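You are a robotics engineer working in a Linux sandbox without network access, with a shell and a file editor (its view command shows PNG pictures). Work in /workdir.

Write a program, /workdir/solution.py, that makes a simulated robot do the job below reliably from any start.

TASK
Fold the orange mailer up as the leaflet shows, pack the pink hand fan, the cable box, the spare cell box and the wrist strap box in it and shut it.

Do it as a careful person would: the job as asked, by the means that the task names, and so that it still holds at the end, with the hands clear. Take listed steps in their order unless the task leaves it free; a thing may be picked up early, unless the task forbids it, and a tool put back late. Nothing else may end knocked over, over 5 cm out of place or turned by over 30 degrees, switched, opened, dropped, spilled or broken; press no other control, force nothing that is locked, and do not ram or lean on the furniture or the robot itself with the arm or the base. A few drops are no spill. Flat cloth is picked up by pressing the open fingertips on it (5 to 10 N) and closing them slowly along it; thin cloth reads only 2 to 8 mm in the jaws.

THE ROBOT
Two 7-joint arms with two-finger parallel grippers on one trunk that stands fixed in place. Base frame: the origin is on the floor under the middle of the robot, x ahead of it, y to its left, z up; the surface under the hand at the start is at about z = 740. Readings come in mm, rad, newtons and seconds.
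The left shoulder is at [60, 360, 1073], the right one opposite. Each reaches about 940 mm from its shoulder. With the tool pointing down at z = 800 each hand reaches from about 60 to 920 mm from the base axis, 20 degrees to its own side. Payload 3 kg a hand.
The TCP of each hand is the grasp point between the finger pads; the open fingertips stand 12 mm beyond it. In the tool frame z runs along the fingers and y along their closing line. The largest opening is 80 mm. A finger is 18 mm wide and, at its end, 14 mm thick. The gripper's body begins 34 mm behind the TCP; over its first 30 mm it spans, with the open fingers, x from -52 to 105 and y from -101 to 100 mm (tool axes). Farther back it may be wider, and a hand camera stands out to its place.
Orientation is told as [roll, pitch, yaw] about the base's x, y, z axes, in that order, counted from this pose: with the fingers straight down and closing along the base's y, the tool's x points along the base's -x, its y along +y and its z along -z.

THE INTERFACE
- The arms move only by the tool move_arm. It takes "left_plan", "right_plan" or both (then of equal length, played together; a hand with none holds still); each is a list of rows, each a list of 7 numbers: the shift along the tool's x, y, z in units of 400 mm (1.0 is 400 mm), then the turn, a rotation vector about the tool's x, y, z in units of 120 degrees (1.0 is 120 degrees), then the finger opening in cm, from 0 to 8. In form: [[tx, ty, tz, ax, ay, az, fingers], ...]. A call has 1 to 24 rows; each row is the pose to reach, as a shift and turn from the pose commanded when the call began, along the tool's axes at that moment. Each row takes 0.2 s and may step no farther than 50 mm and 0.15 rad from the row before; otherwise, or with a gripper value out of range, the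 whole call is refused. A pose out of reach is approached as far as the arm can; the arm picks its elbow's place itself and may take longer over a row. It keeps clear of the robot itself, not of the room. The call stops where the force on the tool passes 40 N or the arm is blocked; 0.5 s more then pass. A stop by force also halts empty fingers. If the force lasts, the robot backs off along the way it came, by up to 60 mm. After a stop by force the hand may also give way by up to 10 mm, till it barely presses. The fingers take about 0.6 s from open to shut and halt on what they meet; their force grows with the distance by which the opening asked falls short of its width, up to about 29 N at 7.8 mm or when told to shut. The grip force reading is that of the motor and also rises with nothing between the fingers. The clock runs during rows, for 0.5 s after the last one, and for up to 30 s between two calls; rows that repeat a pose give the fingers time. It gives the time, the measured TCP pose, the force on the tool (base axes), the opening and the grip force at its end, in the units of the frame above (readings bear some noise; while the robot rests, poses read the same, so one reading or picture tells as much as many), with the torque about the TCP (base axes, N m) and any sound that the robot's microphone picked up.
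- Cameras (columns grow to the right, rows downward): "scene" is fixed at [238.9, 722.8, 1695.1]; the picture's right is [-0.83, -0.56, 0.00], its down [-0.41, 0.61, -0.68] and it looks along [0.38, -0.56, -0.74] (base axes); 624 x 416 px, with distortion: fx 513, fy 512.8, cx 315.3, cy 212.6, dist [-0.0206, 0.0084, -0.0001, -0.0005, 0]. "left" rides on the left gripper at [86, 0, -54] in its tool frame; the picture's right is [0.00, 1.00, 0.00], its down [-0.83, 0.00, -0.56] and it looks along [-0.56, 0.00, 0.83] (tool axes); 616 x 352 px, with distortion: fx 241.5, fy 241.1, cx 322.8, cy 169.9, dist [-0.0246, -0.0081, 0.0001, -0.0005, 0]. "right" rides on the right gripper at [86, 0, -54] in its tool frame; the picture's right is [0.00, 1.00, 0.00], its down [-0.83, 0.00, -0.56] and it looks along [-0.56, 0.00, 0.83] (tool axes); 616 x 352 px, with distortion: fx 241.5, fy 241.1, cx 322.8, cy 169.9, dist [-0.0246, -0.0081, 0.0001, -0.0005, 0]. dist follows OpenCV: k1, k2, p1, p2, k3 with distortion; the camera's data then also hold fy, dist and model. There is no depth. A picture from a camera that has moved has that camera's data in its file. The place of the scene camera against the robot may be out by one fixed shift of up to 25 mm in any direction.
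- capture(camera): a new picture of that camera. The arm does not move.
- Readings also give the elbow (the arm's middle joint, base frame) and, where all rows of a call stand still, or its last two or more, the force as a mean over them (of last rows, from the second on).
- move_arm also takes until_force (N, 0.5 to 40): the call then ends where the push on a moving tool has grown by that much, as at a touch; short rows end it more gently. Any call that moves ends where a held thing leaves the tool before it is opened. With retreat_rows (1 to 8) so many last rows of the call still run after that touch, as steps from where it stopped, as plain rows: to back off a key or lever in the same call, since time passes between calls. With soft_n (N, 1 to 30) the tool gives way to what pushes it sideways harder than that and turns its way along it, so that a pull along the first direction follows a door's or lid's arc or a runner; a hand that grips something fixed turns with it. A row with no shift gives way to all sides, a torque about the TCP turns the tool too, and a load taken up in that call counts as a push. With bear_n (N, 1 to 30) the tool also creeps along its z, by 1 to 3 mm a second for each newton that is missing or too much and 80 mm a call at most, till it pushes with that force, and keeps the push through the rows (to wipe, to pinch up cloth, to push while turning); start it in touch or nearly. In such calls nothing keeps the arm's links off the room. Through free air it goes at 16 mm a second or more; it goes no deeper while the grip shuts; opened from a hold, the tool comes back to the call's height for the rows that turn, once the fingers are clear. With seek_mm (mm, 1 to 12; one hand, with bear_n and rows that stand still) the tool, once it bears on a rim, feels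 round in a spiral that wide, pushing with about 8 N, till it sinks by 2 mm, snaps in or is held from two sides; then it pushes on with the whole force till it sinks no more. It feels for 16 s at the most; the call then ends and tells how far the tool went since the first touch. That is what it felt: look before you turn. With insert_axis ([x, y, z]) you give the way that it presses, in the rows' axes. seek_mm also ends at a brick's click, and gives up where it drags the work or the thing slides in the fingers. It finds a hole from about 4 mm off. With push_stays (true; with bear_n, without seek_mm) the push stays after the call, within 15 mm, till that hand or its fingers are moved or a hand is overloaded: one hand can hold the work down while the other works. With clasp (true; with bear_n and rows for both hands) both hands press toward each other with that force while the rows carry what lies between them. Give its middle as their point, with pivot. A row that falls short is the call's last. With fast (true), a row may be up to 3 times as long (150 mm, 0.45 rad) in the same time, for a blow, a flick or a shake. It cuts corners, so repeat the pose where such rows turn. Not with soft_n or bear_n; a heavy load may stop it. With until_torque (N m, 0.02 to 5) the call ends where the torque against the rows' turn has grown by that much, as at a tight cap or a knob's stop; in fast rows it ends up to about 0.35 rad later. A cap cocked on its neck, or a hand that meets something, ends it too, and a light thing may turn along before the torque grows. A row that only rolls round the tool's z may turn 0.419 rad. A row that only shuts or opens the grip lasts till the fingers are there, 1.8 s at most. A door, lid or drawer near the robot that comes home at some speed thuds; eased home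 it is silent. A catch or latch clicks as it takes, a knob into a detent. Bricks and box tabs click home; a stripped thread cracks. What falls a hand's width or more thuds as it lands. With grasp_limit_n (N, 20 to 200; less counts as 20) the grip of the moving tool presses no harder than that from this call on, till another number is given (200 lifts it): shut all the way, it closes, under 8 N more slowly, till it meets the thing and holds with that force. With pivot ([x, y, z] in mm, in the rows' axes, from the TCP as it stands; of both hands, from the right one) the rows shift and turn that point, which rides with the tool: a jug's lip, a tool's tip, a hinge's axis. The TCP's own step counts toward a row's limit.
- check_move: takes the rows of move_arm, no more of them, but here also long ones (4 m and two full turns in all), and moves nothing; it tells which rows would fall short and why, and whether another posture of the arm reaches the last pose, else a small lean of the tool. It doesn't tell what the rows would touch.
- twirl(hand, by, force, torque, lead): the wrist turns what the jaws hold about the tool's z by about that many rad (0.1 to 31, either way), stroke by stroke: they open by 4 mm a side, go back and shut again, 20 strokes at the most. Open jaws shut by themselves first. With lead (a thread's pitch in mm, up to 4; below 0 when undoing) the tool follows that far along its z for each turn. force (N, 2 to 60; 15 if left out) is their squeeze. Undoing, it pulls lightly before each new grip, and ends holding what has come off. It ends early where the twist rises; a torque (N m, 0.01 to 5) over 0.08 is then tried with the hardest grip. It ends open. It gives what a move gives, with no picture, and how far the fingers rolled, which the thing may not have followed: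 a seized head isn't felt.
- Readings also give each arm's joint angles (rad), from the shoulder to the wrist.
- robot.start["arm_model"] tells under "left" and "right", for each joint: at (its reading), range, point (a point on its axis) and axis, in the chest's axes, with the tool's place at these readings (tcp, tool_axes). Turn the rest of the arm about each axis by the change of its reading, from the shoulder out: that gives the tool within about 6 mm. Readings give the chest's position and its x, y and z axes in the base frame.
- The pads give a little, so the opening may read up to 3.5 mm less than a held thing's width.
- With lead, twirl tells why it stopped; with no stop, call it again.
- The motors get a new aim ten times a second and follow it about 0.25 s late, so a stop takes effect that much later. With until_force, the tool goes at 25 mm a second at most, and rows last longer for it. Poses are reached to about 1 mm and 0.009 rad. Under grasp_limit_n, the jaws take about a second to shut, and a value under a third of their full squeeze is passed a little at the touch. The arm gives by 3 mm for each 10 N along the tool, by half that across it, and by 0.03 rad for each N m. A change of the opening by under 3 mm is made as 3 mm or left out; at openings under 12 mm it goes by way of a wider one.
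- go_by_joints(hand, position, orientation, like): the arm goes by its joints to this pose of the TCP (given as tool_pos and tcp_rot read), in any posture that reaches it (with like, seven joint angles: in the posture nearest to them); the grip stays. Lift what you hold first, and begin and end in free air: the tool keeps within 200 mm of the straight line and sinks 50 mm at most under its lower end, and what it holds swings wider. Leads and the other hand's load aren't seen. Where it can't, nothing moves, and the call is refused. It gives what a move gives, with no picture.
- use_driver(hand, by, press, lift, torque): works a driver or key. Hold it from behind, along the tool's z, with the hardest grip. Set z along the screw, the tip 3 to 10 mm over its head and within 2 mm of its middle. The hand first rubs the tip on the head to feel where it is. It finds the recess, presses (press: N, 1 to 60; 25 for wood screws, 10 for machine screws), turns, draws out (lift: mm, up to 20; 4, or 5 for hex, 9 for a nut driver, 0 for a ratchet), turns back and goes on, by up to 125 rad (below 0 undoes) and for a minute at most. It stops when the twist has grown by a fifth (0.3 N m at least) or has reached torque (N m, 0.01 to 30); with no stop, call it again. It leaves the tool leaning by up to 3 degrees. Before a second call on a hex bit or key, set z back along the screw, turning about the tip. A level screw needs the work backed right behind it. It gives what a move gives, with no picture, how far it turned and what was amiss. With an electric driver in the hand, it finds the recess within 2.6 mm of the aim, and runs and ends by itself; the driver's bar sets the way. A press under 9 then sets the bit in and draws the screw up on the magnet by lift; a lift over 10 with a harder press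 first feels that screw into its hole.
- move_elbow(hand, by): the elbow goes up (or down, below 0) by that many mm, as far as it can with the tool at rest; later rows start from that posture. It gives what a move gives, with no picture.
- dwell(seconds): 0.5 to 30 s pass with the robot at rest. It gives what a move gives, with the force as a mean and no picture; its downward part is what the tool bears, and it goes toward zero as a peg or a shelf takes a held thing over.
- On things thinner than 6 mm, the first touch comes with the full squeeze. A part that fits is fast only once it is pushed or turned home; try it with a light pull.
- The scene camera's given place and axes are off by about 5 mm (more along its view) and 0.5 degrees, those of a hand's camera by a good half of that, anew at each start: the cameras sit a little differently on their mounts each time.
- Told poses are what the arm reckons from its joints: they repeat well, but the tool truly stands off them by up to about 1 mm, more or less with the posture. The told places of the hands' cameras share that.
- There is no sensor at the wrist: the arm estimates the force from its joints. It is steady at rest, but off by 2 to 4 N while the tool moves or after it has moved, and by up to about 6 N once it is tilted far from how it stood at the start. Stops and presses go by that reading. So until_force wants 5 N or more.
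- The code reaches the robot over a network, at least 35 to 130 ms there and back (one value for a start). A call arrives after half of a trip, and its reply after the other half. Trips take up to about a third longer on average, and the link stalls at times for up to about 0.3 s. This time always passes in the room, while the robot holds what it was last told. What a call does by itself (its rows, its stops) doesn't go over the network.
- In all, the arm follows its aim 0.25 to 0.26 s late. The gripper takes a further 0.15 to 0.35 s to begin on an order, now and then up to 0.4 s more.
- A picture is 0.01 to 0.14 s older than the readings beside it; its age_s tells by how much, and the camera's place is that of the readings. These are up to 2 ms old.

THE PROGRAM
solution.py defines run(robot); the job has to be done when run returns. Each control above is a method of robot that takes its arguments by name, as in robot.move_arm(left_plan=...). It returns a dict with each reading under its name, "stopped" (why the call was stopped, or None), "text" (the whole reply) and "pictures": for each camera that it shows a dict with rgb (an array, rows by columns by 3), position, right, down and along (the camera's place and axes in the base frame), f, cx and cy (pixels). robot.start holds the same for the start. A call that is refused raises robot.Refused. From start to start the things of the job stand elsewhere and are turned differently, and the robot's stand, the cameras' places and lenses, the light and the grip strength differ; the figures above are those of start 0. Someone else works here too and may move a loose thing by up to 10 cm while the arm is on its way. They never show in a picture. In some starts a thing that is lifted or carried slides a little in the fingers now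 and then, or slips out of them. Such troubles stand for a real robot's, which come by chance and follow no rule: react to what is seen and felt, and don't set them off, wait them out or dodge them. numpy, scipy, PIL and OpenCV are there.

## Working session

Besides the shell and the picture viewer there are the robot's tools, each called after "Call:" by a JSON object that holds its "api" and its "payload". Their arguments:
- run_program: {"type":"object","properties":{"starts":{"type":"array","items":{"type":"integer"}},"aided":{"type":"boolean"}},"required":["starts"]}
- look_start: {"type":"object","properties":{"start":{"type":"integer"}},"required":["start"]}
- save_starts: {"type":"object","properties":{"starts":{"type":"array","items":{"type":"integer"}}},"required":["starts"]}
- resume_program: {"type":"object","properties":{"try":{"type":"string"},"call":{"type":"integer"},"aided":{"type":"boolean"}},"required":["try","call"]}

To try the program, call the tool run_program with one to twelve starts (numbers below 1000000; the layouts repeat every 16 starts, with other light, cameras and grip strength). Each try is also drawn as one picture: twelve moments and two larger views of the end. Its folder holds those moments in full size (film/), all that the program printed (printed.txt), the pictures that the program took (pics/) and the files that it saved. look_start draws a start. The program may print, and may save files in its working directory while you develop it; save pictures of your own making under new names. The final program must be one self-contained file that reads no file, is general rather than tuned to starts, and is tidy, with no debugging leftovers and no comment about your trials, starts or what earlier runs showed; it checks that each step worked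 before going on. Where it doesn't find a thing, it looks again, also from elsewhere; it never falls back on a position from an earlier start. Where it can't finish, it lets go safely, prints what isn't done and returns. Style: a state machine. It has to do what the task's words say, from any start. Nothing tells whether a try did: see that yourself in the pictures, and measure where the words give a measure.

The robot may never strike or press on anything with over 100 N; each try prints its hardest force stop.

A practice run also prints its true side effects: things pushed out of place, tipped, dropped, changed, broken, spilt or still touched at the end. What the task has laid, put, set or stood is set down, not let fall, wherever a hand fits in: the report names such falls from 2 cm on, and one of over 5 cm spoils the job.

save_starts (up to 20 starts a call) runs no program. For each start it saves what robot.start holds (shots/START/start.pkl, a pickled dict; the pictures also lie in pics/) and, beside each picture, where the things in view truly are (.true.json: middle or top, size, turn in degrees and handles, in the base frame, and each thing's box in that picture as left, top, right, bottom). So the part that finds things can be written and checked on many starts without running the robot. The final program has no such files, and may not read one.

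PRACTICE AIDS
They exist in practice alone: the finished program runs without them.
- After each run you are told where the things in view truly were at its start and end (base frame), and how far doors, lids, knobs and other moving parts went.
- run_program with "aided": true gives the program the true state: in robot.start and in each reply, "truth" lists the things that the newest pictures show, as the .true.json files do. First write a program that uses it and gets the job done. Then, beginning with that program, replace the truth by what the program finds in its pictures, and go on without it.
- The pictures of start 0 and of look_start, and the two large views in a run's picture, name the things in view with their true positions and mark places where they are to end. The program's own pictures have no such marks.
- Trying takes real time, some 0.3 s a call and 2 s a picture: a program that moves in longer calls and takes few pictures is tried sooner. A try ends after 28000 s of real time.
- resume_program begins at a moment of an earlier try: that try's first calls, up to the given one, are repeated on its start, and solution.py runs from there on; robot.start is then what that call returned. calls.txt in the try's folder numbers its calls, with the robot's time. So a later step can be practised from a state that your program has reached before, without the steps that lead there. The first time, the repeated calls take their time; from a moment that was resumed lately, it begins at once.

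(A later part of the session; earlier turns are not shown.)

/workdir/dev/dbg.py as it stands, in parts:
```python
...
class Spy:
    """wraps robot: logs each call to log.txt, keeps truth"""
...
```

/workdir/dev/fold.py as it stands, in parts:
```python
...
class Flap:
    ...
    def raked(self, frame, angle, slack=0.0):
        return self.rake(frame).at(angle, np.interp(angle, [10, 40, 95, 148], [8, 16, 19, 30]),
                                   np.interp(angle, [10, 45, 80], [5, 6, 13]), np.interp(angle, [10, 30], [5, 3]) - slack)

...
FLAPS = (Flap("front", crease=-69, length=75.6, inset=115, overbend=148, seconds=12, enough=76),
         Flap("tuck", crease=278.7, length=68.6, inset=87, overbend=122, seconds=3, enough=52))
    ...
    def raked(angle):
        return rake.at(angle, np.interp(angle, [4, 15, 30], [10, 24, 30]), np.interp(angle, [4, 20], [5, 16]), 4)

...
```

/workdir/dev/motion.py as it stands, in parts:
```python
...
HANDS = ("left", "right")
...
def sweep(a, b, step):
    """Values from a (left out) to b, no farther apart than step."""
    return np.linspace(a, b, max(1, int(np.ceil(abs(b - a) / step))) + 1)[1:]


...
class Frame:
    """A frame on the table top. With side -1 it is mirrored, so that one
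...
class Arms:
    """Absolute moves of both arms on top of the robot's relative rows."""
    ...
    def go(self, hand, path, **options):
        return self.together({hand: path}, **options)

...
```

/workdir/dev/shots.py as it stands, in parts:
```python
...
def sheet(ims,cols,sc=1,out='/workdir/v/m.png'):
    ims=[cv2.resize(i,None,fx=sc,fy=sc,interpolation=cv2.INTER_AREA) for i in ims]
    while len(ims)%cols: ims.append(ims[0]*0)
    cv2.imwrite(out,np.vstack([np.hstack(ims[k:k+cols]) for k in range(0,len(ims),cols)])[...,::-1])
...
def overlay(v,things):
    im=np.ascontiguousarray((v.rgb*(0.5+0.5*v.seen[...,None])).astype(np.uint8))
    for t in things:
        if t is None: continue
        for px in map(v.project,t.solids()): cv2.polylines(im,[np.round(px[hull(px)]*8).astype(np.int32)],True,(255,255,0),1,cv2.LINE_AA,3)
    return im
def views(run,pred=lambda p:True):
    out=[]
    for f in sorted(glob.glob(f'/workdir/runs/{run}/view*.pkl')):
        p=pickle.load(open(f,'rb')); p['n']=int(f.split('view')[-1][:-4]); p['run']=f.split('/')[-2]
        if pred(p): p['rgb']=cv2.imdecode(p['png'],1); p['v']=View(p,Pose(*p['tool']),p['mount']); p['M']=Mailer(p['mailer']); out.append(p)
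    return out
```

```bash
cd /workdir; dev/s 062 170
```

```text
== runs/062_start25
0 survey |  seen 527,-113,47 err -0.6,-0.6,-0.2 
12 raise_flap(front) |  seen 526,-112,47 err -1.1,-0.9,-0.2 F=86/86
30 move_mailer(front) |  seen 502,-141,12 err -0.4,-0.5,-0.1 
41 raise_flap(tuck) |FAIL raise_flap(tuck): stopped in row 16 (left hand): the arm was blocked (hand on something outside); the commanded pose is now the measured one |52
60 raise_flap(tuck) |FAIL raise_flap(tuck): stopped in row 14 (left hand): the arm was blocked (hand on something outside); the commanded pose is now the measured one |66
74 raise_flap(tuck) |  seen 512,-178,12 err -0.5,-0.6,-0.6 tuck=69/69
86 move_mailer(front) |  seen 480,-51,-90 err 0.3,-0.2,-0.4 
99 raise_back(1) |  seen 479,-49,-90 err 0.4,1.0,-0.4 B=84/nan lid=3/nan tuck=3/nan
122 turn_ears(1) |  seen 480,-48,-91 err 0.3,0.6,-0.6 Rfe=85/82 Rbe=83/79
147 turn_ears(-1) |  seen 481,-50,-91 err 0.6,0.3,-0.6 Lfe=85/80 Lbe=83/79
172 lock_side(1) |  seen 480,-50,-91 err -1.1,-1.0,-0.1 Rfe=90/nan Rbe=90/90 Rout=90/90 Rtop=90/85 Rin=90/95
212 lock_side(-1) |  seen 479,-50,-91 err 1.3,-0.4,-0.3 Lfe=90/nan Lbe=90/90 Lout=90/90 Ltop=90/90 Lin=90/90
258 pack(hand fan) |  seen 479,-50,-91 err 1.3,0.0,-0.2  hand[2, -22]
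283 stow_fan(hand fan) |  seen 479,-50,-91 err 0.9,-0.5,-0.3 
294 search_goods(0) |  seen 479,-50,-91 err 1.0,-0.3,-0.3 
311 pack(spare cell box) |  seen 479,-50,-91 err 0.7,0.1,-0.3 
335 search_goods(0) |  seen 479,-51,-91 err 0.9,-0.6,-0.3 
352 search_goods(0) |  seen 479,-50,-91 err 1.0,-0.3,-0.4 
369 search_goods(0) |  seen 479,-50,-91 err 0.8,-0.1,-0.3 
386 give_up |end 391 |

== runs/062_start26
0 survey |  seen 533,34,-73 err -0.2,0.2,-0.1 
12 raise_flap(front) |  seen 534,35,-73 err 0.0,0.5,0.2 F=85/nan
29 move_mailer(front) |  seen 461,10,-61 err -0.2,-0.1,-0.8 
40 raise_flap(tuck) |  seen 459,8,-60 err 0.3,1.1,-0.3 tuck=69/68
59 move_mailer(front) |  seen 503,10,-91 err 0.8,-0.5,-0.7 
70 raise_back(-1) |  seen 502,8,-91 err 0.1,-1.3,0.2 B=85/nan lid=2/nan tuck=3/nan
93 turn_ears(1) |FAIL turn_ears(1): row 13 was out of reach |102 recover |  seen 504,9,-91 err 0.8,-1.0,0.1 Rfe=0/-11 Rbe=78/20
111 turn_ears(1) |  seen 505,10,-91 err -0.0,0.1,0.0 Rfe=86/81 Rbe=81/77
135 turn_ears(-1) |FAIL turn_ears(-1): stopped in row 12 (left hand): the force on the tool passed its limit at 42 N (the readings are from after the stop); the commanded
156 turn_ears(-1) |  seen 507,7,-92 err 0.0,-0.7,-0.0 Lfe=81/81 Lbe=79/79
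181 lock_side(1) |  seen 508,8,-92 err 0.5,-0.0,-0.3 Rfe=90/nan Rbe=90/90 Rout=90/90 Rtop=90/86 Rin=90/93
225 lock_side(-1) |  seen 509,8,-93 err 0.7,-0.1,0.5 Lfe=90/nan Lbe=90/nan Lout=90/90 Ltop=90/91 Lin=90/88
269 pack(hand fan) |  seen 508,8,-93 err 0.4,-0.1,0.4  hand[-3, -21]
294 stow_fan(hand fan) |  seen 508,8,-93 err 0.4,0.2,0.3 
305 search_goods(0) |  seen 508,8,-93 err 0.2,-0.4,0.5 
322 pack(spare cell box) |  seen 508,8,-93 err 0.0,-0.3,0.4  spar[-64, -22]
346 pack(cable box) |  seen 508,7,-93 err 0.5,-0.5,0.4  cabl[-19, -25] spar[-66, -22]
370 pack(wrist strap box) |  seen 508,8,-93 err 0.4,-0.1,0.3  wris[45, -32] cabl[-23, -25] spar[-66, -21]
394 give_up |end 399 |

== runs/062_start32
0 survey |  seen 472,-23,-71 err -0.1,-0.1,0.7 
12 raise_flap(front) |  seen 474,-23,-71 err -0.1,0.3,0.1 F=81/nan
30 move_mailer(front) |  seen 400,-19,-72 err -0.4,0.1,-0.0 
41 raise_flap(tuck) |  seen 397,-21,-71 err -0.3,0.5,0.5 tuck=68/nan
59 clear_away(hand fan) |  seen 396,-21,-72 err -0.5,0.9,0.5 
76 move_mailer(front) |  seen 500,9,-90 err 0.2,0.5,-0.0 
87 raise_back(-1) |  seen 499,8,-90 err 0.0,0.5,-0.0 B=83/nan lid=6/nan tuck=1/nan
110 turn_ears(1) |  seen 501,10,-89 err -0.4,-0.1,0.5 Rfe=85/81 Rbe=83/78
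134 turn_ears(-1) |FAIL turn_ears(-1): row 16 was out of reach |143 recover |  seen 500,10,-89 err -0.2,-0.4,-0.3 Lfe=0/-9 Lbe=66/34
152 turn_ears(-1) |  seen 499,10,-89 err -0.2,0.5,-0.1 Lfe=89/80 Lbe=85/78
176 lock_side(1) |  seen 499,9,-89 err -0.4,-0.5,0.3 Rfe=90/nan Rbe=90/90 Rout=90/90 Rtop=90/85 Rin=90/94
219 lock_side(-1) |  seen 498,11,-88 err -0.4,1.3,0.5 Lfe=90/nan Lbe=90/90 Lout=90/90 Ltop=90/88 Lin=90/91
270 pack(hand fan) |  seen 496,11,-88 err 0.1,1.1,-0.1  hand[-3, -22]
295 stow_fan(hand fan) |  seen 496,12,-88 err -0.0,1.7,-0.1 
306 search_goods(0) |  seen 496,11,-88 err -0.4,1.4,-0.1 
323 pack(spare cell box) |  seen 496,12,-88 err 0.2,1.7,-0.1 
347 search_goods(0) |  seen 496,12,-88 err -0.3,2.1,-0.1 
364 search_goods(0) |  seen 496,11,-88 err -0.2,0.9,-0.1 
381 search_goods(0) |  seen 496,11,-88 err 0.3,0.8,-0.2 
398 give_up |end 403 |

== runs/062_start33
0 survey |  seen 543,-6,-87 err -0.5,0.7,-0.8 
12 raise_flap(front) |  seen 545,-6,-86 err -0.4,0.8,-0.5 F=86/nan
29 move_mailer(front) |  seen 460,40,-120 err -1.1,1.1,0.1 
40 raise_flap(tuck) |  seen 459,42,-120 err -1.1,1.3,-0.4 tuck=69/68
58 move_mailer(front) |  seen 501,19,-90 err -0.2,1.1,-0.0 
69 clear_away(hand fan) |  seen 501,19,-90 err -0.3,1.2,-0.0 
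86 raise_back(-1) |  seen 501,18,-91 err -0.2,0.7,-0.5 B=81/nan lid=8/nan tuck=2/nan
109 turn_ears(1) |  seen 503,19,-90 err -0.3,-0.2,-0.3 Rfe=83/81 Rbe=79/77
133 turn_ears(-1) |  seen 502,18,-91 err -0.6,0.0,-0.5 Lfe=84/80 Lbe=84/78
158 lock_side(1) |  seen 504,18,-91 err 0.5,-0.4,-0.5 Rfe=90/nan Rbe=90/90 Rout=90/90 Rtop=90/82 Rin=90/98
201 lock_side(-1) |  seen 503,18,-91 err 0.0,1.0,0.5 Lfe=90/nan Lbe=90/90 Lout=90/90 Ltop=90/81 Lin=90/99
245 pack(hand fan) |  seen 503,18,-90 err -0.2,0.5,0.5  hand[-3, -21]
270 stow_fan(hand fan) |  seen 503,18,-90 err -0.0,0.8,0.5 
281 search_goods(0) |  seen 503,18,-90 err -0.1,1.2,0.5 
298 pack(spare cell box) |  seen 503,18,-90 err -0.2,1.1,0.5 
322 search_goods(0) |  seen 503,18,-90 err -0.4,0.9,0.5 
339 search_goods(0) |  seen 503,18,-91 err 0.1,0.7,0.5 
356 search_goods(0) |  seen 503,18,-91 err 0.0,0.6,0.4 
373 give_up |end 378 |
```

```bash
cd /workdir/dev; cat > t8.py <<'E'
from shots import *
import sys
ims=[]
for run in ('062_start25','062_start26','062_start32','062_start33'):
    P=views(run,lambda p:('pack' in p['state'] or 'stow' in p['state']) and abs(p['tool'][0][2]-740-152)<6)
    print(run,[(p['n'],p['cam']) for p in P])
    for p in P[1:2]+P[-1:]:
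        ims.append(overlay(p['v'],[]))
sheet(ims,2)
E
python t8.py; cd ..; grep -n -B14 'FAIL' runs/062_start26/log.txt | cut -c1-230
```

```text
062_start25 [(270, 'left'), (279, 'left'), (290, 'right'), (331, 'right')]
062_start26 [(290, 'left'), (301, 'right'), (342, 'right'), (366, 'right'), (390, 'right')]
062_start32 [(282, 'left'), (291, 'left'), (302, 'right'), (343, 'right')]
062_start33 [(257, 'left'), (266, 'left'), (277, 'right'), (318, 'right')]
79-88  l[-43.9,70.9,42.0]F[2,2,9]g78 r[186.0,-0.8,17.3]F[-1,3,23]g60 B=146 Lbe=-24 Rbe=-24 Rw=-2 lid=0
80-89  l[-41.7,178.8,257.8]F[0,0,2]g79 B=137 Rbe=-11 Rw=1 lid=1
81-90  l[-250.2,60.5,311.6]F[1,0,1]g79 r[275.4,3.2,128.0]F[-1,1,-1]g60 M[502,9,741]-91t0 Lbe=-11 Rw=-1
82-91  l[-304.3,15.6,271.8]F[1,2,1]g79 r[302.3,26.5,271.9]F[1,1,0]g80 
83-  seen 502,8,-91 err 0.1,-1.3,0.2 B=85/nan lid=2/nan tuck=3/nan
84-## 93 turn_ears(1) t=189
85-94  l[-80.9,-69.0,114.9]F[0,-1,2]g50 B=85
86-96  l[-79.2,-68.6,57.3]F[0,1,1]g50 
87-97  l[-79.3,-68.6,57.3]F[0,1,1]g14 
88-98  l[-79.3,-68.7,46.3]F[0,-1,2]g14 
89-99  l[-79.2,-69.6,46.3]F[0,-1,2]g3 M[503,9,741]-91t0 B=84 F=90
90-100  l[-79.3,-70.0,46.2]F[0,0,26]g3 
91-101  r[172.9,53.2,52.8]F[3,2,0]g80 
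92-102  r[127.2,4.7,53.5]F[1,2,0]g67 Rbe=45 !right hand out of reach,approached as far as the arm can: row 13 (row 13: the arm would meet the other arm; short by 4.0 mm and 0.105 rad)
93:## FAIL turn_ears(1): row 13 was out of reach
--
124-133  l[-301.7,13.9,272.3]F[0,0,1]g80 r[303.2,24.0,271.7]F[0,0,0]g80 
125-  seen 505,10,-91 err -0.0,0.1,0.0 Rfe=86/81 Rbe=81/77
126-## 135 turn_ears(-1) t=278
127-136  r[81.4,-68.6,115.3]F[1,0,0]g50 
128-138  r[81.3,-68.5,57.3]F[1,0,2]g50 
129-139  r[81.3,-68.5,57.2]F[1,0,2]g14 
130-140  r[80.3,-68.9,46.3]F[2,0,0]g14 
131-141  r[79.3,-69.9,46.3]F[1,1,0]g3 M[506,9,741]-91t0 F=90
132-142  r[79.4,-70.3,46.2]F[-1,1,23]g3 
133-143  l[-172.7,52.1,52.9]F[1,1,1]g80 
134-144  l[-64.9,22.3,56.6]F[1,0,2]g20 B=86 Lbe=136
135-145  l[-65.0,22.2,56.5]F[1,0,2]g20 r[79.7,-70.6,45.5]F[0,1,20]g3 
136-146  l[-110.8,9.7,99.4]F[0,-1,2]g44 Lbe=79
137-147  l[-161.5,-67.8,70.7]F[1,0,2]g36 Lfe=-9 !stopped in row 12 (left hand): the force on the tool passed its limit at 42 N (the readings are from after the stop); the commanded pose is now the me
138:## FAIL turn_ears(-1): stopped in row 12 (left hand): the force on the tool passed its limit at 42 N (the readings are from after the stop); the commanded pose is now the measured one
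```

View /workdir/v/m.png

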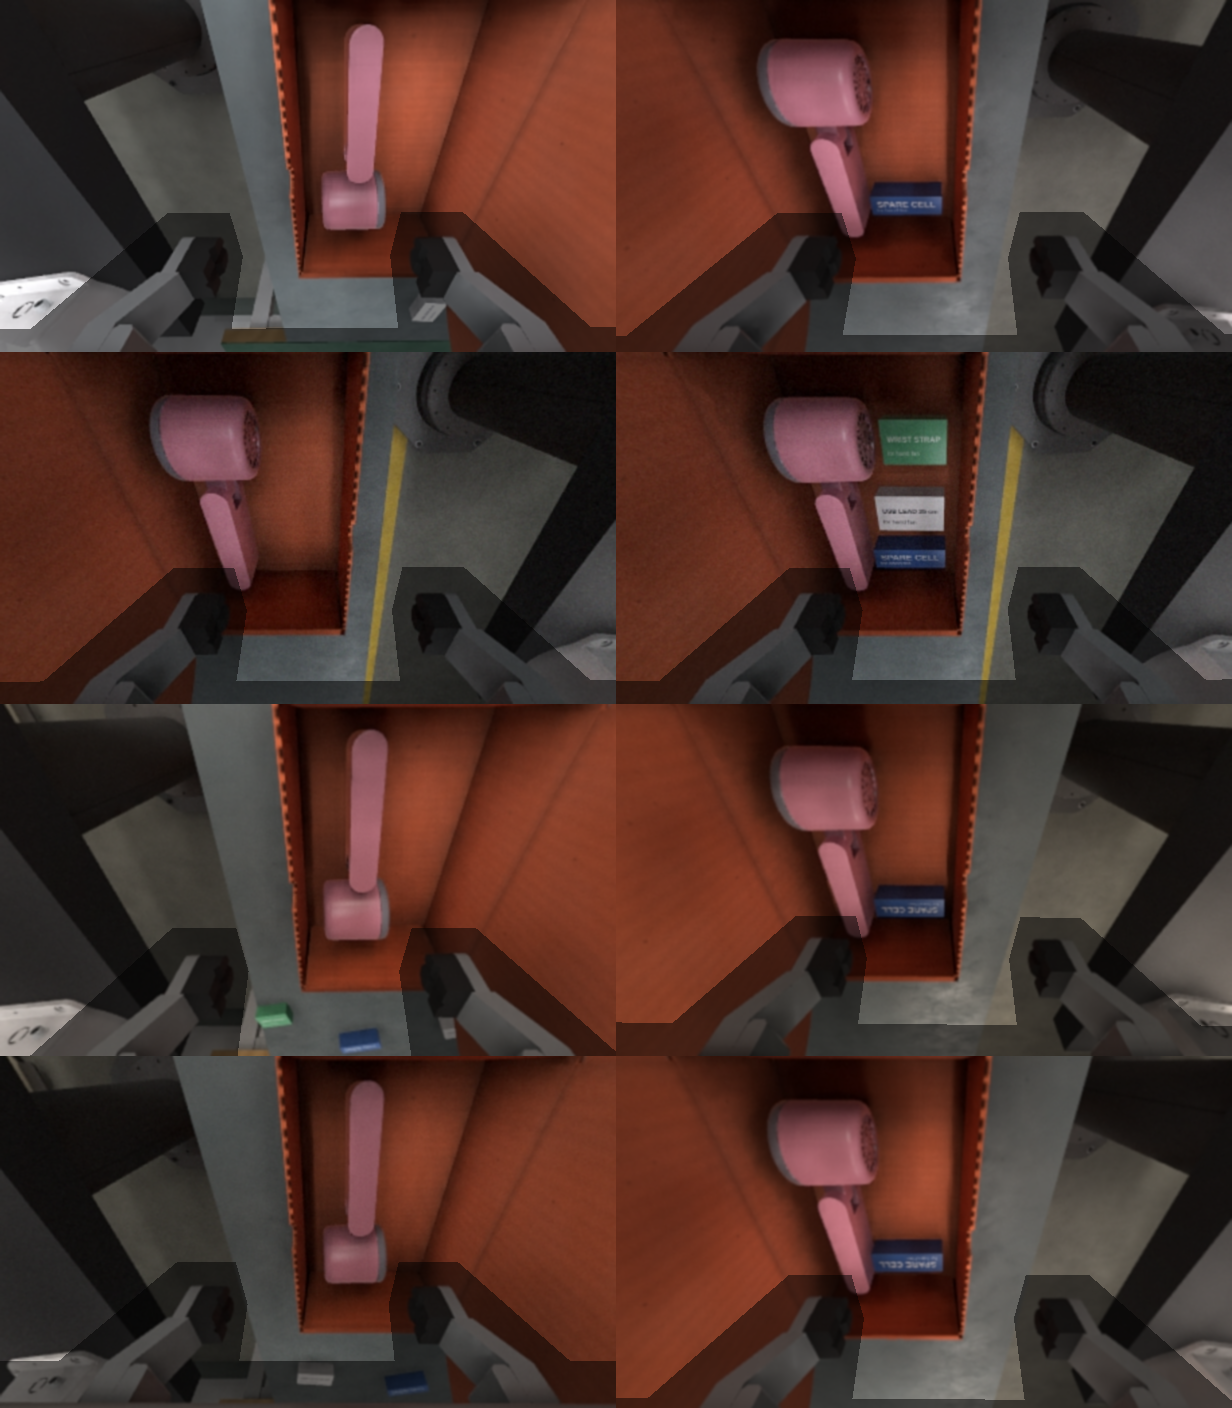

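```bash
cd /workdir; sed -n '/## 41 raise_flap/,/## 86/p' runs/062_start25/log.txt | cut -c1-200; grep -B3 FAIL runs/062_start32/log.txt | cut -c1-220; grep -h -E 'HH|LOW|REACH|J[0-9]=' runs/062_*/log.txt | grep -oE '^[0-9]+|HH[^ ]*|LOW[^ ]*|REACH[^ ]*|.J[0-9]=[^ ]*' | tr '\n' ' '
```

```text
## 41 raise_flap(tuck) t=80
42  l[-12.2,365.8,53.0]F[1,0,0]g50 r[11.9,187.1,45.4]F[-2,1,1]g80 
44  r[12.2,186.6,23.0]F[-1,0,1]g80 
45  r[12.3,187.0,17.1]F[-1,3,22]g80 
46  l[-12.0,365.8,18.5]F[0,0,-1]g50 
47  l[-11.8,366.2,12.5]F[1,1,4]g50 
48  l[-11.8,357.8,13.1]F[0,3,-1]g50 
49  l[-11.9,357.1,13.3]F[0,8,0]g50 
50  l[-12.0,356.8,13.3]F[0,13,1]g50 
51  l[-8.9,355.8,18.2]F[-3,13,-2]g50 M[504,-141,741]13t0 tuck=8
52  l[-8.1,305.3,67.2]F[0,2,0]g50 M[505,-145,741]13t0 lid=2 tuck=74 !stopped in row 16 (left hand): the arm was blocked (hand on something outside); the commanded pose is now the measured one
## FAIL raise_flap(tuck): stopped in row 16 (left hand): the arm was blocked (hand on something outside); the commanded pose is now the measured one
## 52 recover t=101
53  l[-8.1,305.3,67.2]F[0,2,0]g50 
54  l[-8.4,317.2,119.6]F[0,1,1]g50 M[505,-144,741]13t0 lid=0 tuck=39
55  r[13.0,189.2,17.4]F[-1,0,2]g80 
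56  r[13.1,173.7,69.4]F[0,1,1]g80 
57  l[-8.0,317.5,300.2]F[1,1,0]g50 r[12.9,172.8,297.9]F[1,2,0]g80 
58  l[92.4,323.3,271.1]F[2,0,0]g80 r[-46.2,-265.7,269.3]F[-1,1,0]g80 
  seen 505,-145,13 err -0.2,-1.2,-0.4 tuck=39/39
## 60 raise_flap(tuck) t=112
61  l[-8.8,357.4,81.6]F[1,2,1]g50 r[14.8,186.8,44.6]F[-1,0,1]g80 
63  r[14.1,186.1,23.5]F[-1,1,0]g80 
64  r[14.5,186.2,17.0]F[3,4,22]g80 
65  l[-10.0,357.7,42.0]F[0,1,0]g50 
66  l[-9.3,311.7,66.0]F[1,2,0]g50 M[512,-176,741]13t0 tuck=70 !stopped in row 14 (left hand): the arm was blocked (hand on something outside); the commanded pose is now the measured one
## FAIL raise_flap(tuck): stopped in row 14 (left hand): the arm was blocked (hand on something outside); the commanded pose is now the measured one
## 66 recover t=125
67  l[-9.5,311.5,66.1]F[1,1,0]g50 
68  l[-9.2,326.8,118.0]F[1,1,-1]g50 tuck=50
69  r[14.8,218.8,17.4]F[-1,1,2]g80 
70  r[14.1,202.9,69.2]F[0,1,0]g80 
71  l[-8.9,327.3,300.0]F[1,2,0]g50 r[14.1,202.9,299.6]F[-2,0,1]g80 
72  l[95.7,356.9,271.8]F[1,0,1]g80 r[-42.3,-234.2,270.6]F[0,2,1]g80 
  seen 512,-177,12 err 0.0,-1.1,-0.6 tuck=50/50
## 74 raise_flap(tuck) t=136
75  l[-8.9,349.2,89.7]F[1,1,1]g50 r[13.3,186.7,44.6]F[-3,-1,1]g80 
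77  r[13.5,185.9,22.4]F[-2,0,0]g80 
78  r[13.6,185.9,17.2]F[-1,2,24]g80  LOW11:cam
79  l[-9.2,349.0,50.7]F[1,1,0]g50 
80  l[-10.0,260.1,58.5]F[0,3,2]g50 tuck=124
81  l[-10.0,260.1,58.5]F[0,3,2]g50 r[13.6,185.9,17.2]F[-1,2,24]g80 
82  l[-9.5,328.1,57.2]F[1,-1,0]g50 tuck=70
83  l[-8.9,329.0,129.8]F[3,-1,0]g50 r[10.0,184.9,129.7]F[0,1,1]g80 M[512,-177,741]13t0 
84  l[102.4,355.9,271.2]F[0,0,0]g80 r[-34.8,-234.8,270.8]F[0,0,0]g80 
  seen 512,-178,12 err -0.5,-0.6,-0.6 tuck=69/69
## 86 move_mailer(front) t=159
141  r[81.8,-69.3,46.1]F[-2,2,24]g3 B=83
142  l[-171.6,50.5,53.0]F[0,0,0]g80 
143  l[-112.0,8.6,54.4]F[-1,0,-1]g39 M[500,10,741]-90t0 B=90 Lbe=70 !left hand out of reach,approached as far as the arm can: row 16 (row 16: the arm would meet the other arm; short by 4.0 mm and 0.14 rad)
## FAIL turn_ears(-1): row 16 was out of reach
78 LOW11:cam 96 rJ3=-1.23 135 HH8:block/body 138 rJ3=-2.08 144 rJ3=-2.40 160 HH8:body/block 169 lJ3=-1.25 185 rJ3=1.35 186 rJ3=1.35 190 HH3:wrist/body 226 lJ3=1.23 227 lJ3=1.23 231 HH3:body/wrist 75 REACH20 76 REACH14 77 REACH14 78 REACH22 81 REACH21 82 REACH19 83 REACH19 108 rJ3=-1.34 124 HH7:block/body 151 lJ3=-1.38 152 lJ3=-2.10 153 lJ3=-2.33 169 HH6:body/block 178 lJ3=-1.33 200 HH2:wrist/body 244 HH2:body/wrist 23 rJ6=-0.46 24 rJ6=-0.46 27 rJ3=-1.27 92 REACH23 93 REACH17 94 REACH17 98 REACH24 99 REACH23 100 REACH23 123 HH7:block/body 148 lJ3=-1.93 149 lJ3=-2.30 165 HH8:body/block 194 HH3:wrist/body 237 HH3:body/wrist 92 REACH20 93 REACH21 99 REACH25 122 HH6:block/body 146 HH6:body/block 149 lJ3=-1.74 155 lJ3=-2.37 176 HH3:wrist/body 219 HH3:body/wrist 351 rJ3=-1.32 
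```

```bash
cd /workdir; ls runs/062_start25 runs/062_start25/film | head -80 | tr '\n' ' '; sed -n 48,68p runs/062_start25/calls.txt | cut -c1-250; cat dev/shape.py dev/kin.py
```

```text
runs/062_start25: calls.txt film film.png log.txt pics printed.txt solution.py state012.pkl state030.pkl state041.pkl state060.pkl state074.pkl state086.pkl state099.pkl state122.pkl state147.pkl state172.pkl state212.pkl state258.pkl state283.pkl state294.pkl state311.pkl state335.pkl state352.pkl state369.pkl state386.pkl view002.pkl view003.pkl view005.pkl view006.pkl view008.pkl view009.pkl view011.pkl view012.pkl view014.pkl view029.pkl view030.pkl view032.pkl view040.pkl view041.pkl view043.pkl view059.pkl view060.pkl view062.pkl view073.pkl view074.pkl view076.pkl view085.pkl view086.pkl view088.pkl view097.pkl view098.pkl view101.pkl view121.pkl view122.pkl view124.pkl view145.pkl view146.pkl view149.pkl view170.pkl view171.pkl view174.pkl view211.pkl view212.pkl view214.pkl view257.pkl view258.pkl view262.pkl view264.pkl view270.pkl view279.pkl view282.pkl view283.pkl view290.pkl view293.pkl view294.pkl view298.pkl view301.pkl view302.pkl 48 92.8 s move_arm
49 93.9 s move_arm
50 94.9 s move_arm
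51 97.2 s move_arm
52 101.3 s move_arm
53 102.1 s move_arm
54 103.9 s move_arm
55 104.7 s move_arm
56 106.5 s move_arm
57 109.1 s move_arm
58 112.3 s move_arm
59 112.4 s capture
60 112.5 s capture
61 116.4 s move_arm
62 116.5 s capture
63 117.5 s move_arm
64 120.0 s move_arm
65 121.3 s move_arm
66 124.6 s move_arm
67 125.4 s move_arm
68 127.2 s move_arm
import numpy as np, itertools
# tool-frame boxes (lo,hi)
def parts(gap):
    g=gap/2
    return {'f+':((-9,g,-10),(9,g+16,12)),'f-':((-9,-g-16,-10),(9,-g,12)),'F+':((-10,g,-34),(10,g+26,-10)),'F-':((-10,-g-26,-34),(10,-g,-10)),
     'body':((-22,-101,-60),(22,101,-34)),'Body':((-31,-101,-105),(31,101,-60)),'block':((-52,-18,-85),(-30,18,-45)),'cam':((75,-16,-77),(105,16,-47)),'stalk':((30,-8,-85),(75,8,-60)),
     'wrist':((-48,-48,-290),(48,48,-105)),'pilot':((-28,-100,-155),(28,100,-125))}
def pts(lo,hi):
    ax=[np.linspace(a,b,max(2,int((b-a)/14)+2)) for a,b in zip(lo,hi)]
    P=np.array(list(itertools.product(*ax))); on=((P==lo)|(P==hi)).sum(1)
    return P[on>=2]
_c={}
def cloud(gap):
    gap=int(round(gap/5)*5)
    if gap not in _c:
        L=[(n,pts(np.array(a,float),np.array(b,float))) for n,(a,b) in parts(gap).items()]
        _c[gap]=(np.vstack([p for _,p in L]),np.concatenate([[n]*len(p) for n,p in L]))
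    return _c[gap]
def sdf(P,lo,hi):
    d=np.maximum(np.asarray(lo)-P,P-np.asarray(hi))
    return np.linalg.norm(np.maximum(d,0),axis=-1)+np.minimum(d.max(-1),0)
def between(a,b):
    best=(1e9,'')
    if np.linalg.norm(a.p-b.p)>450: return best
    for u,v,f in ((a,b,0),(b,a,1)):
        P,N=cloud(u.gap); Q=(P@u.R.T+u.p-v.p)@v.R
        for n,(lo,hi) in parts(v.gap).items():
            d=sdf(Q,lo,hi); i=d.argmin()
            if d[i]<best[0]: best=(d[i],f"{n}/{N[i]}" if f else f"{N[i]}/{n}")
    return best
def lowest(a):
    P,N=cloud(a.gap); z=(P@a.R.T+a.p)[:,2]-740; z[np.char.startswith(N,'f')|np.char.startswith(N,'F')]=1e3
    return z.min(),N[z.argmin()]
import numpy as np,pickle
from scipy.spatial.transform import Rotation
from scipy.optimize import least_squares
S=pickle.load(open('/workdir/shots/1/start.pkl','rb'))
def fk(h,q,all=False):
    m=S['arm_model'][h]; R=np.eye(3); t=np.zeros(3); P=[]
    for p,ax,at,a in zip(np.array(m['point']),np.array(m['axis']),m['at'],q):
        P.append(R@p+t)
        Q=Rotation.from_rotvec(ax*(a-at)).as_matrix()
        t=t+R@(p-Q@p); R=R@Q
    c=np.array([0,0,1073.])
    out=R@np.array(m['tcp'])+t+c,R@np.array(m['tool_axes']).T
    return out+(np.array(P)+c,) if all else out
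def ik(h,p,R,like,w=(0.01,0.001,1,0.001,0.01,0.001,0.001)):
    m=S['arm_model'][h]; lo,hi=np.array(m['range']).T
    def f(q):
        a,B=fk(h,q); return np.r_[(a-p),200*Rotation.from_matrix(B@R.T).as_rotvec(),(q-like)*np.array(w)]
    r=least_squares(f,np.clip(like,lo+.01,hi-.01),bounds=(lo,hi)); return r.x,np.linalg.norm(r.fun[:6])
```

```bash
cd /workdir; cat > solution.py <<'E'
import sys
sys.path.insert(0,'/workdir/dev')
from dbg import *
from fold import *
import cv2
def run(robot):
    spy=Spy(robot); arms=Arms(spy); fr=Frame(505,-145,13,-1); flap=FLAPS[1]
    def show(k):
        r=arms.reading
        print(k,[ (np.round(r[h+'_joint angles'],2).tolist(),np.round(r[h+'_contact_force']).tolist(),np.round(r[h+'_elbow']).tolist()) for h in HANDS],file=spy.f,flush=True)
        cv2.imwrite(f's{k}.png',spy.capture(camera='scene')['pictures']['scene']['rgb'][...,::-1])
    show(0)
    for a,b in ((39,59),(59,73),(73,87),(87,108),(108,122)):
        try: arms.go('left',[flap.raked(fr,x) for x in sweep(a,b,7)],step=10)
        except StepFailed as e: print(e); show(b); break
        show(b)
E
```

```text
(no output)
```

Call:
{"api": "resume_program", "payload": {"try": "062_start25", "call": 65, "aided": true}}

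```text
start 25: the program ran to its end; ended at 126 s after 9 calls; force stops 0; side effects: sample box lid is still touched; sample box flap is still touched; picture: runs/063_start25/film.png
truly, at the start (base frame, mm): orange mailer middle [528.0, -112.0, 741.0], turned 47.0 degrees; pink hand fan middle [613.0, 361.0, 765.0], turned 32.0 degrees; orange mailer inside top [526.0, -110.0, 743.0], turned 47.0 degrees; cable box middle [598.0, -365.0, 750.0], turned 81.0 degrees; spare cell box middle [684.0, -410.0, 752.0], turned 109.0 degrees; wrist strap box middle [705.0, -336.0, 749.0], turned -9.0 degrees; orange mailer right back ear middle [548.0, 63.0, 741.0], turned to 0.0 degrees (shut 90.0, open 0.0); orange mailer right lid wing middle [462.0, 128.0, 741.0], turned to 0.0 degrees (shut 90.0, open 0.0); orange mailer back wall middle [450.0, -40.0, 741.0], turned to -0.0 degrees (shut 90.0, open 0.0); orange mailer lid middle [374.0, 32.0, 741.0], turned to -0.0 degrees (shut 90.0, open 0.0); orange mailer right outer wall middle [631.0, -2.0, 741.0], turned to -0.0 degrees (shut 90.0, open 0.0); orange mailer right wall top middle [659.0, 28.0, 741.0], turned to 0.0 degrees (shut 90.0, open 0.0); orange mailer left front ear middle [509.0, -288.0, 741.0], turned to -0.0 degrees (shut 90.0, open 0.0); orange mailer tuck flap middle [299.0, 101.0, 741.0], turned to -0.0 degrees (shut 90.0, open 0.0); orange mailer right inner wall middle [687.0, 58.0, 741.0], turned to 0.0 degrees (shut 90.0, open 0.0); orange mailer left lid wing middle [284.0, -63.0, 741.0], turned to 0.0 degrees (shut 90.0, open 0.0)
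truly, at the end (base frame, mm): orange mailer middle [506.0, -146.0, 742.0], turned 13.0 degrees; pink hand fan middle [613.0, 361.0, 765.0], turned 32.0 degrees; orange mailer inside top [505.0, -142.0, 743.0], turned 13.0 degrees; cable box middle [598.0, -365.0, 750.0], turned 81.0 degrees; spare cell box middle [684.0, -410.0, 752.0], turned 109.0 degrees; wrist strap box middle [705.0, -336.0, 749.0], turned -9.0 degrees; orange mailer lid middle [459.0, 60.0, 743.0], turned to 1.6 degrees (shut 90.0, open 0.0); orange mailer tuck flap middle [443.0, 128.0, 779.0], turned to 84.1 degrees (shut 90.0, open 0.0); orange mailer back wall middle [482.0, -42.0, 741.0], turned to -0.0 degrees (shut 90.0, open 0.0); orange mailer right lid wing middle [586.0, 90.0, 743.0], turned to 0.0 degrees (shut 90.0, open 0.0); orange mailer left lid wing middle [332.0, 31.0, 743.0], turned to 0.1 degrees (shut 90.0, open 0.0); orange mailer right back ear middle [620.0, -12.0, 742.0], turned to 0.0 degrees (shut 90.0, open 0.0); orange mailer left back ear middle [345.0, -76.0, 742.0], turned to 0.1 degrees (shut 90.0, open 0.0); orange mailer right outer wall middle [654.0, -112.0, 742.0], turned to -0.0 degrees (shut 90.0, open 0.0); orange mailer left outer wall middle [359.0, -180.0, 741.0], turned to -0.0 degrees (shut 90.0, open 0.0); orange mailer right wall top middle [693.0, -103.0, 742.0], turned to 0.0 degrees (shut 90.0, open 0.0)
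truly, parts that move: orange mailer right back ear turns from 90 (shut) to 0 (open) degrees: 0 at the start, 0 to 0 on the way, 0 at the end; orange mailer right lid wing turns from 90 (shut) to 0 (open) degrees: 0 at the start, 0 to 0 on the way, 0 at the end; orange mailer back wall turns from 90 (shut) to 0 (open) degrees: -0 at the start, -0 to 0.1 on the way, -0 at the end; orange mailer lid turns from 90 (shut) to 0 (open) degrees: -0 at the start, -0 to 1.9 on the way, 1.6 at the end; orange mailer right outer wall turns from 90 (shut) to 0 (open) degrees: -0 at the start, -0 to -0 on the way, -0 at the end; orange mailer right wall top turns from 90 (shut) to 0 (open) degrees: 0 at the start, 0 to 0 on the way, 0 at the end; orange mailer left front ear turns from 90 (shut) to 0 (open) degrees: -0 at the start, -21.4 to -0 on the way, -9.1 at the end; orange mailer tuck flap turns from 90 (shut) to 0 (open) degrees: -0 at the start, -0 to 89.1 on the way, 84.1 at the end
stopped in row 1 (left hand): the arm was blocked (hand on something outside); the commanded pose is now the measured one
```

```bash
cd /workdir; dev/l | cut -c1-260; ls runs/063*
```

```text
runs/063_start25
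0  l[-10.0,357.7,41.9]F[0,1,0]g50 r[14.5,186.2,17.1]F[3,5,22]g80 M[505,-144,741]13t0 tuck=39
0 [([-0.37, 0.39, 0.78, 2.76, 0.62, -0.07, -1.62], [-0.0, 1.0, -0.0], [244.0, 370.0, 1343.0]), ([0.88, 0.64, -0.11, 2.08, 1.08, 0.42, -1.98], [2.0, 5.0, 22.0], [228.0, -169.0, 1278.0])]
2  l[-11.8,321.1,61.2]F[0,3,0]g50 tuck=62
59 [([-0.31, 0.34, 0.81, 2.73, 0.64, -0.01, -1.55], [-0.0, 3.0, 0.0], [229.0, 352.0, 1352.0]), ([0.88, 0.64, -0.11, 2.08, 1.08, 0.42, -1.98], [2.0, 5.0, 22.0], [228.0, -169.0, 1278.0])]
4  l[-12.0,307.0,65.1]F[0,3,0]g50 M[505,-145,741]13t0 tuck=75
73 [([-0.29, 0.35, 0.81, 2.71, 0.64, -0.01, -1.52], [-1.0, 3.0, 0.0], [231.0, 349.0, 1351.0]), ([0.88, 0.64, -0.11, 2.08, 1.08, 0.42, -1.98], [2.0, 4.0, 22.0], [228.0, -169.0, 1278.0])]
6  l[-11.8,293.5,66.0]F[0,4,1]g50 tuck=89
87 [([-0.25, 0.35, 0.79, 2.69, 0.64, -0.01, -1.5], [-0.0, 4.0, 1.0], [233.0, 343.0, 1349.0]), ([0.88, 0.64, -0.11, 2.08, 1.08, 0.42, -1.98], [2.0, 5.0, 22.0], [228.0, -169.0, 1278.0])]
8  l[-12.7,295.3,66.0]F[0,3,1]g50 M[506,-146,741]13t0 lid=2 tuck=84 !stopped in row 1 (left hand): the arm was blocked (hand on something outside); the commanded pose is now the measured one
108 [([-0.25, 0.35, 0.8, 2.69, 0.64, -0.02, -1.5], [-0.0, 3.0, 1.0], [233.0, 344.0, 1349.0]), ([0.88, 0.64, -0.11, 2.08, 1.07, 0.43, -1.98], [-1.0, -1.0, 5.0], [228.0, -170.0, 1279.0])]
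calls.txt
film
film.png
log.txt
pics
printed.txt
s0.png
s108.png
s59.png
s73.png
s87.png
solution.py
```

```bash
cd /workdir; python -c "
import cv2,numpy as np
a=[cv2.imread(f'runs/063_start25/s{k}.png') for k in (87,108)]
cv2.imwrite('v/m.png',np.hstack(a))"; ls runs/063_start25/film
```

```text
00_0s.png
01_19s.png
02_32s.png
03_54s.png
04_67s.png
05_80s.png
06_91s.png
07_104s.png
08_120s.png
09_123s.png
10_125s.png
11_126s.png
```

View /workdir/runs/063_start25/film.png

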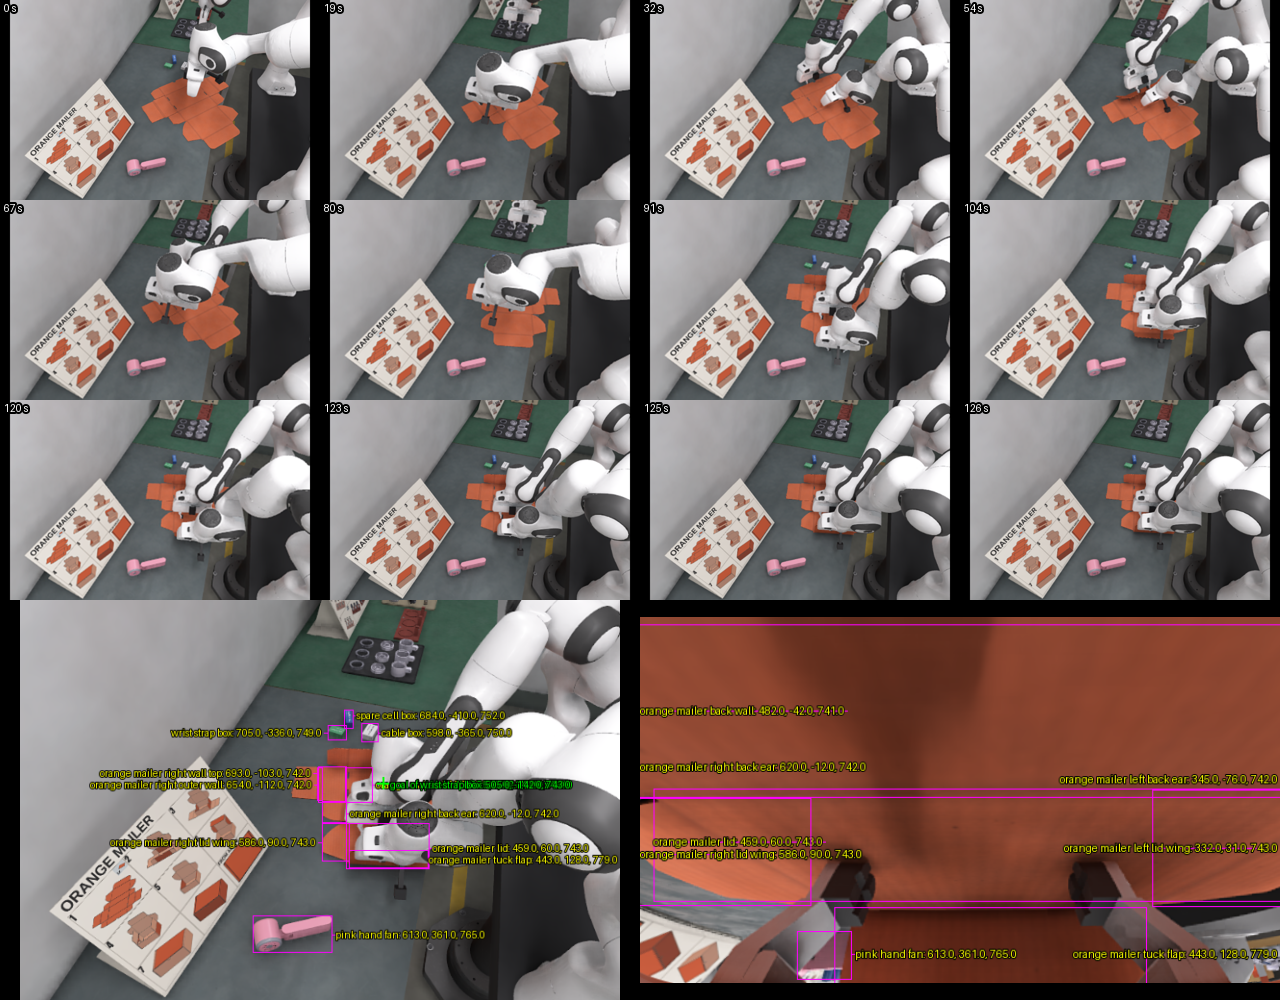

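```bash
cd /workdir; for r in runs/062_*; do grep -A7 -E '^## [0-9]+ lock_side' $r/log.txt | grep -E 'F\[[-0-9]*,[-0-9]*,[123][0-9]\]' | cut -c1-60; done; sed -n '/## 219 lock_side/,/## 270/p' runs/062_start32/log.txt | cut -c1-170 | tail -32
```

```text
179  l[-82.4,-70.0,45.8]F[-1,0,23]g3 M[482,-50,741]-90t0 
219  r[80.9,-69.9,44.9]F[-3,2,23]g3 
188  l[-81.2,-69.3,45.4]F[2,0,22]g3 M[507,7,741]-92t0 
232  r[81.5,-68.7,45.9]F[-2,-1,23]g3 M[508,8,741]-93t0 
183  l[-80.7,-69.9,45.9]F[-1,-2,24]g3 
226  r[81.9,-68.5,46.2]F[-2,1,26]g3 
165  l[-81.8,-69.5,46.5]F[2,0,26]g3 
208  r[82.2,-69.0,46.4]F[0,0,26]g3 
239  l[-96.9,-2.1,105.6]F[0,1,1]g78 Lbe=89 Lout=82 Ltop=72
240  l[-84.9,-2.0,68.5]F[-1,0,1]g63 Lin=13 Lout=90 Ltop=96
241  l[-99.8,-1.9,50.5]F[2,1,2]g28 Lbe=90 Lin=54 Ltop=100
242  l[-103.9,-1.7,50.0]F[1,-2,5]g22 Lin=64 Ltop=98
243  l[-104.8,-2.0,50.0]F[9,-1,4]g20 Lin=70 Ltop=94
244  l[-105.0,-2.0,50.1]F[8,-1,4]g20 Lin=71
245  l[-105.1,-2.0,50.1]F[3,-9,31]g20 Lin=72 Ltop=92
246  l[-104.9,-1.6,49.0]F[2,-8,28]g20 Lin=74 Ltop=91
247  l[-107.2,-1.9,49.9]F[7,-2,1]g16 Lin=90 Ltop=80
248  l[-107.6,-1.4,50.1]F[-2,1,-2]g15 M[497,10,741]-89t0 Lin=96 Ltop=76
249  l[-107.3,-1.9,49.3]F[-3,-9,27]g15 M[498,10,741]-89t0 Lin=98 Ltop=74
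250  l[-107.6,-0.9,46.9]F[-2,-4,20]g14 Lin=99
251  l[-109.4,1.3,48.1]F[3,0,1]g9 M[497,11,741]-88t0 Lin=110 Ltop=70
252  l[-110.0,-1.0,48.5]F[2,0,0]g10 M[497,10,741]-89t0 Ltop=69
253  l[-109.9,-0.2,47.4]F[-7,-9,26]g10 
254  l[-109.7,0.3,47.5]F[-8,-5,24]g10 
255  l[-109.8,1.1,47.4]F[3,0,-1]g9 M[497,11,741]-88t0 Lin=103 Ltop=77
256  l[-109.6,0.8,47.2]F[0,0,-1]g10 Lin=102 Ltop=78
257  l[-108.6,-0.1,45.5]F[-4,-4,17]g10 M[497,11,741]-89t0 Lin=94 Ltop=86 !heard: click,click
258  l[-108.9,0.5,45.3]F[-4,-1,17]g10 Lin=91 Ltop=89
259  l[-110.9,-1.1,51.9]F[0,0,0]g36 M[498,10,741]-89t0 
260  l[-110.7,-1.2,51.9]F[0,0,-1]g36 
261  l[-110.5,-1.9,52.5]F[0,1,0]g36 
262  l[-278.7,-30.9,161.7]F[0,0,0]g36 B=89
263  r[82.9,-68.9,43.2]F[-2,2,-1]g30 
264  r[81.8,-68.4,51.1]F[-2,1,0]g30 
265  r[81.9,-68.3,51.1]F[-2,1,0]g30 
266  r[81.7,-68.0,51.3]F[-1,1,1]g30 
267  r[239.5,-72.7,182.1]F[-1,1,0]g30 
268  l[-301.9,26.2,271.7]F[-2,0,0]g80 r[303.5,14.9,271.7]F[-3,1,0]g80 
  seen 498,11,-88 err -0.4,1.3,0.5 Lfe=90/nan Lbe=90/90 Lout=90/90 Ltop=90/88 Lin=90/91
## 270 pack(hand fan) t=557
```

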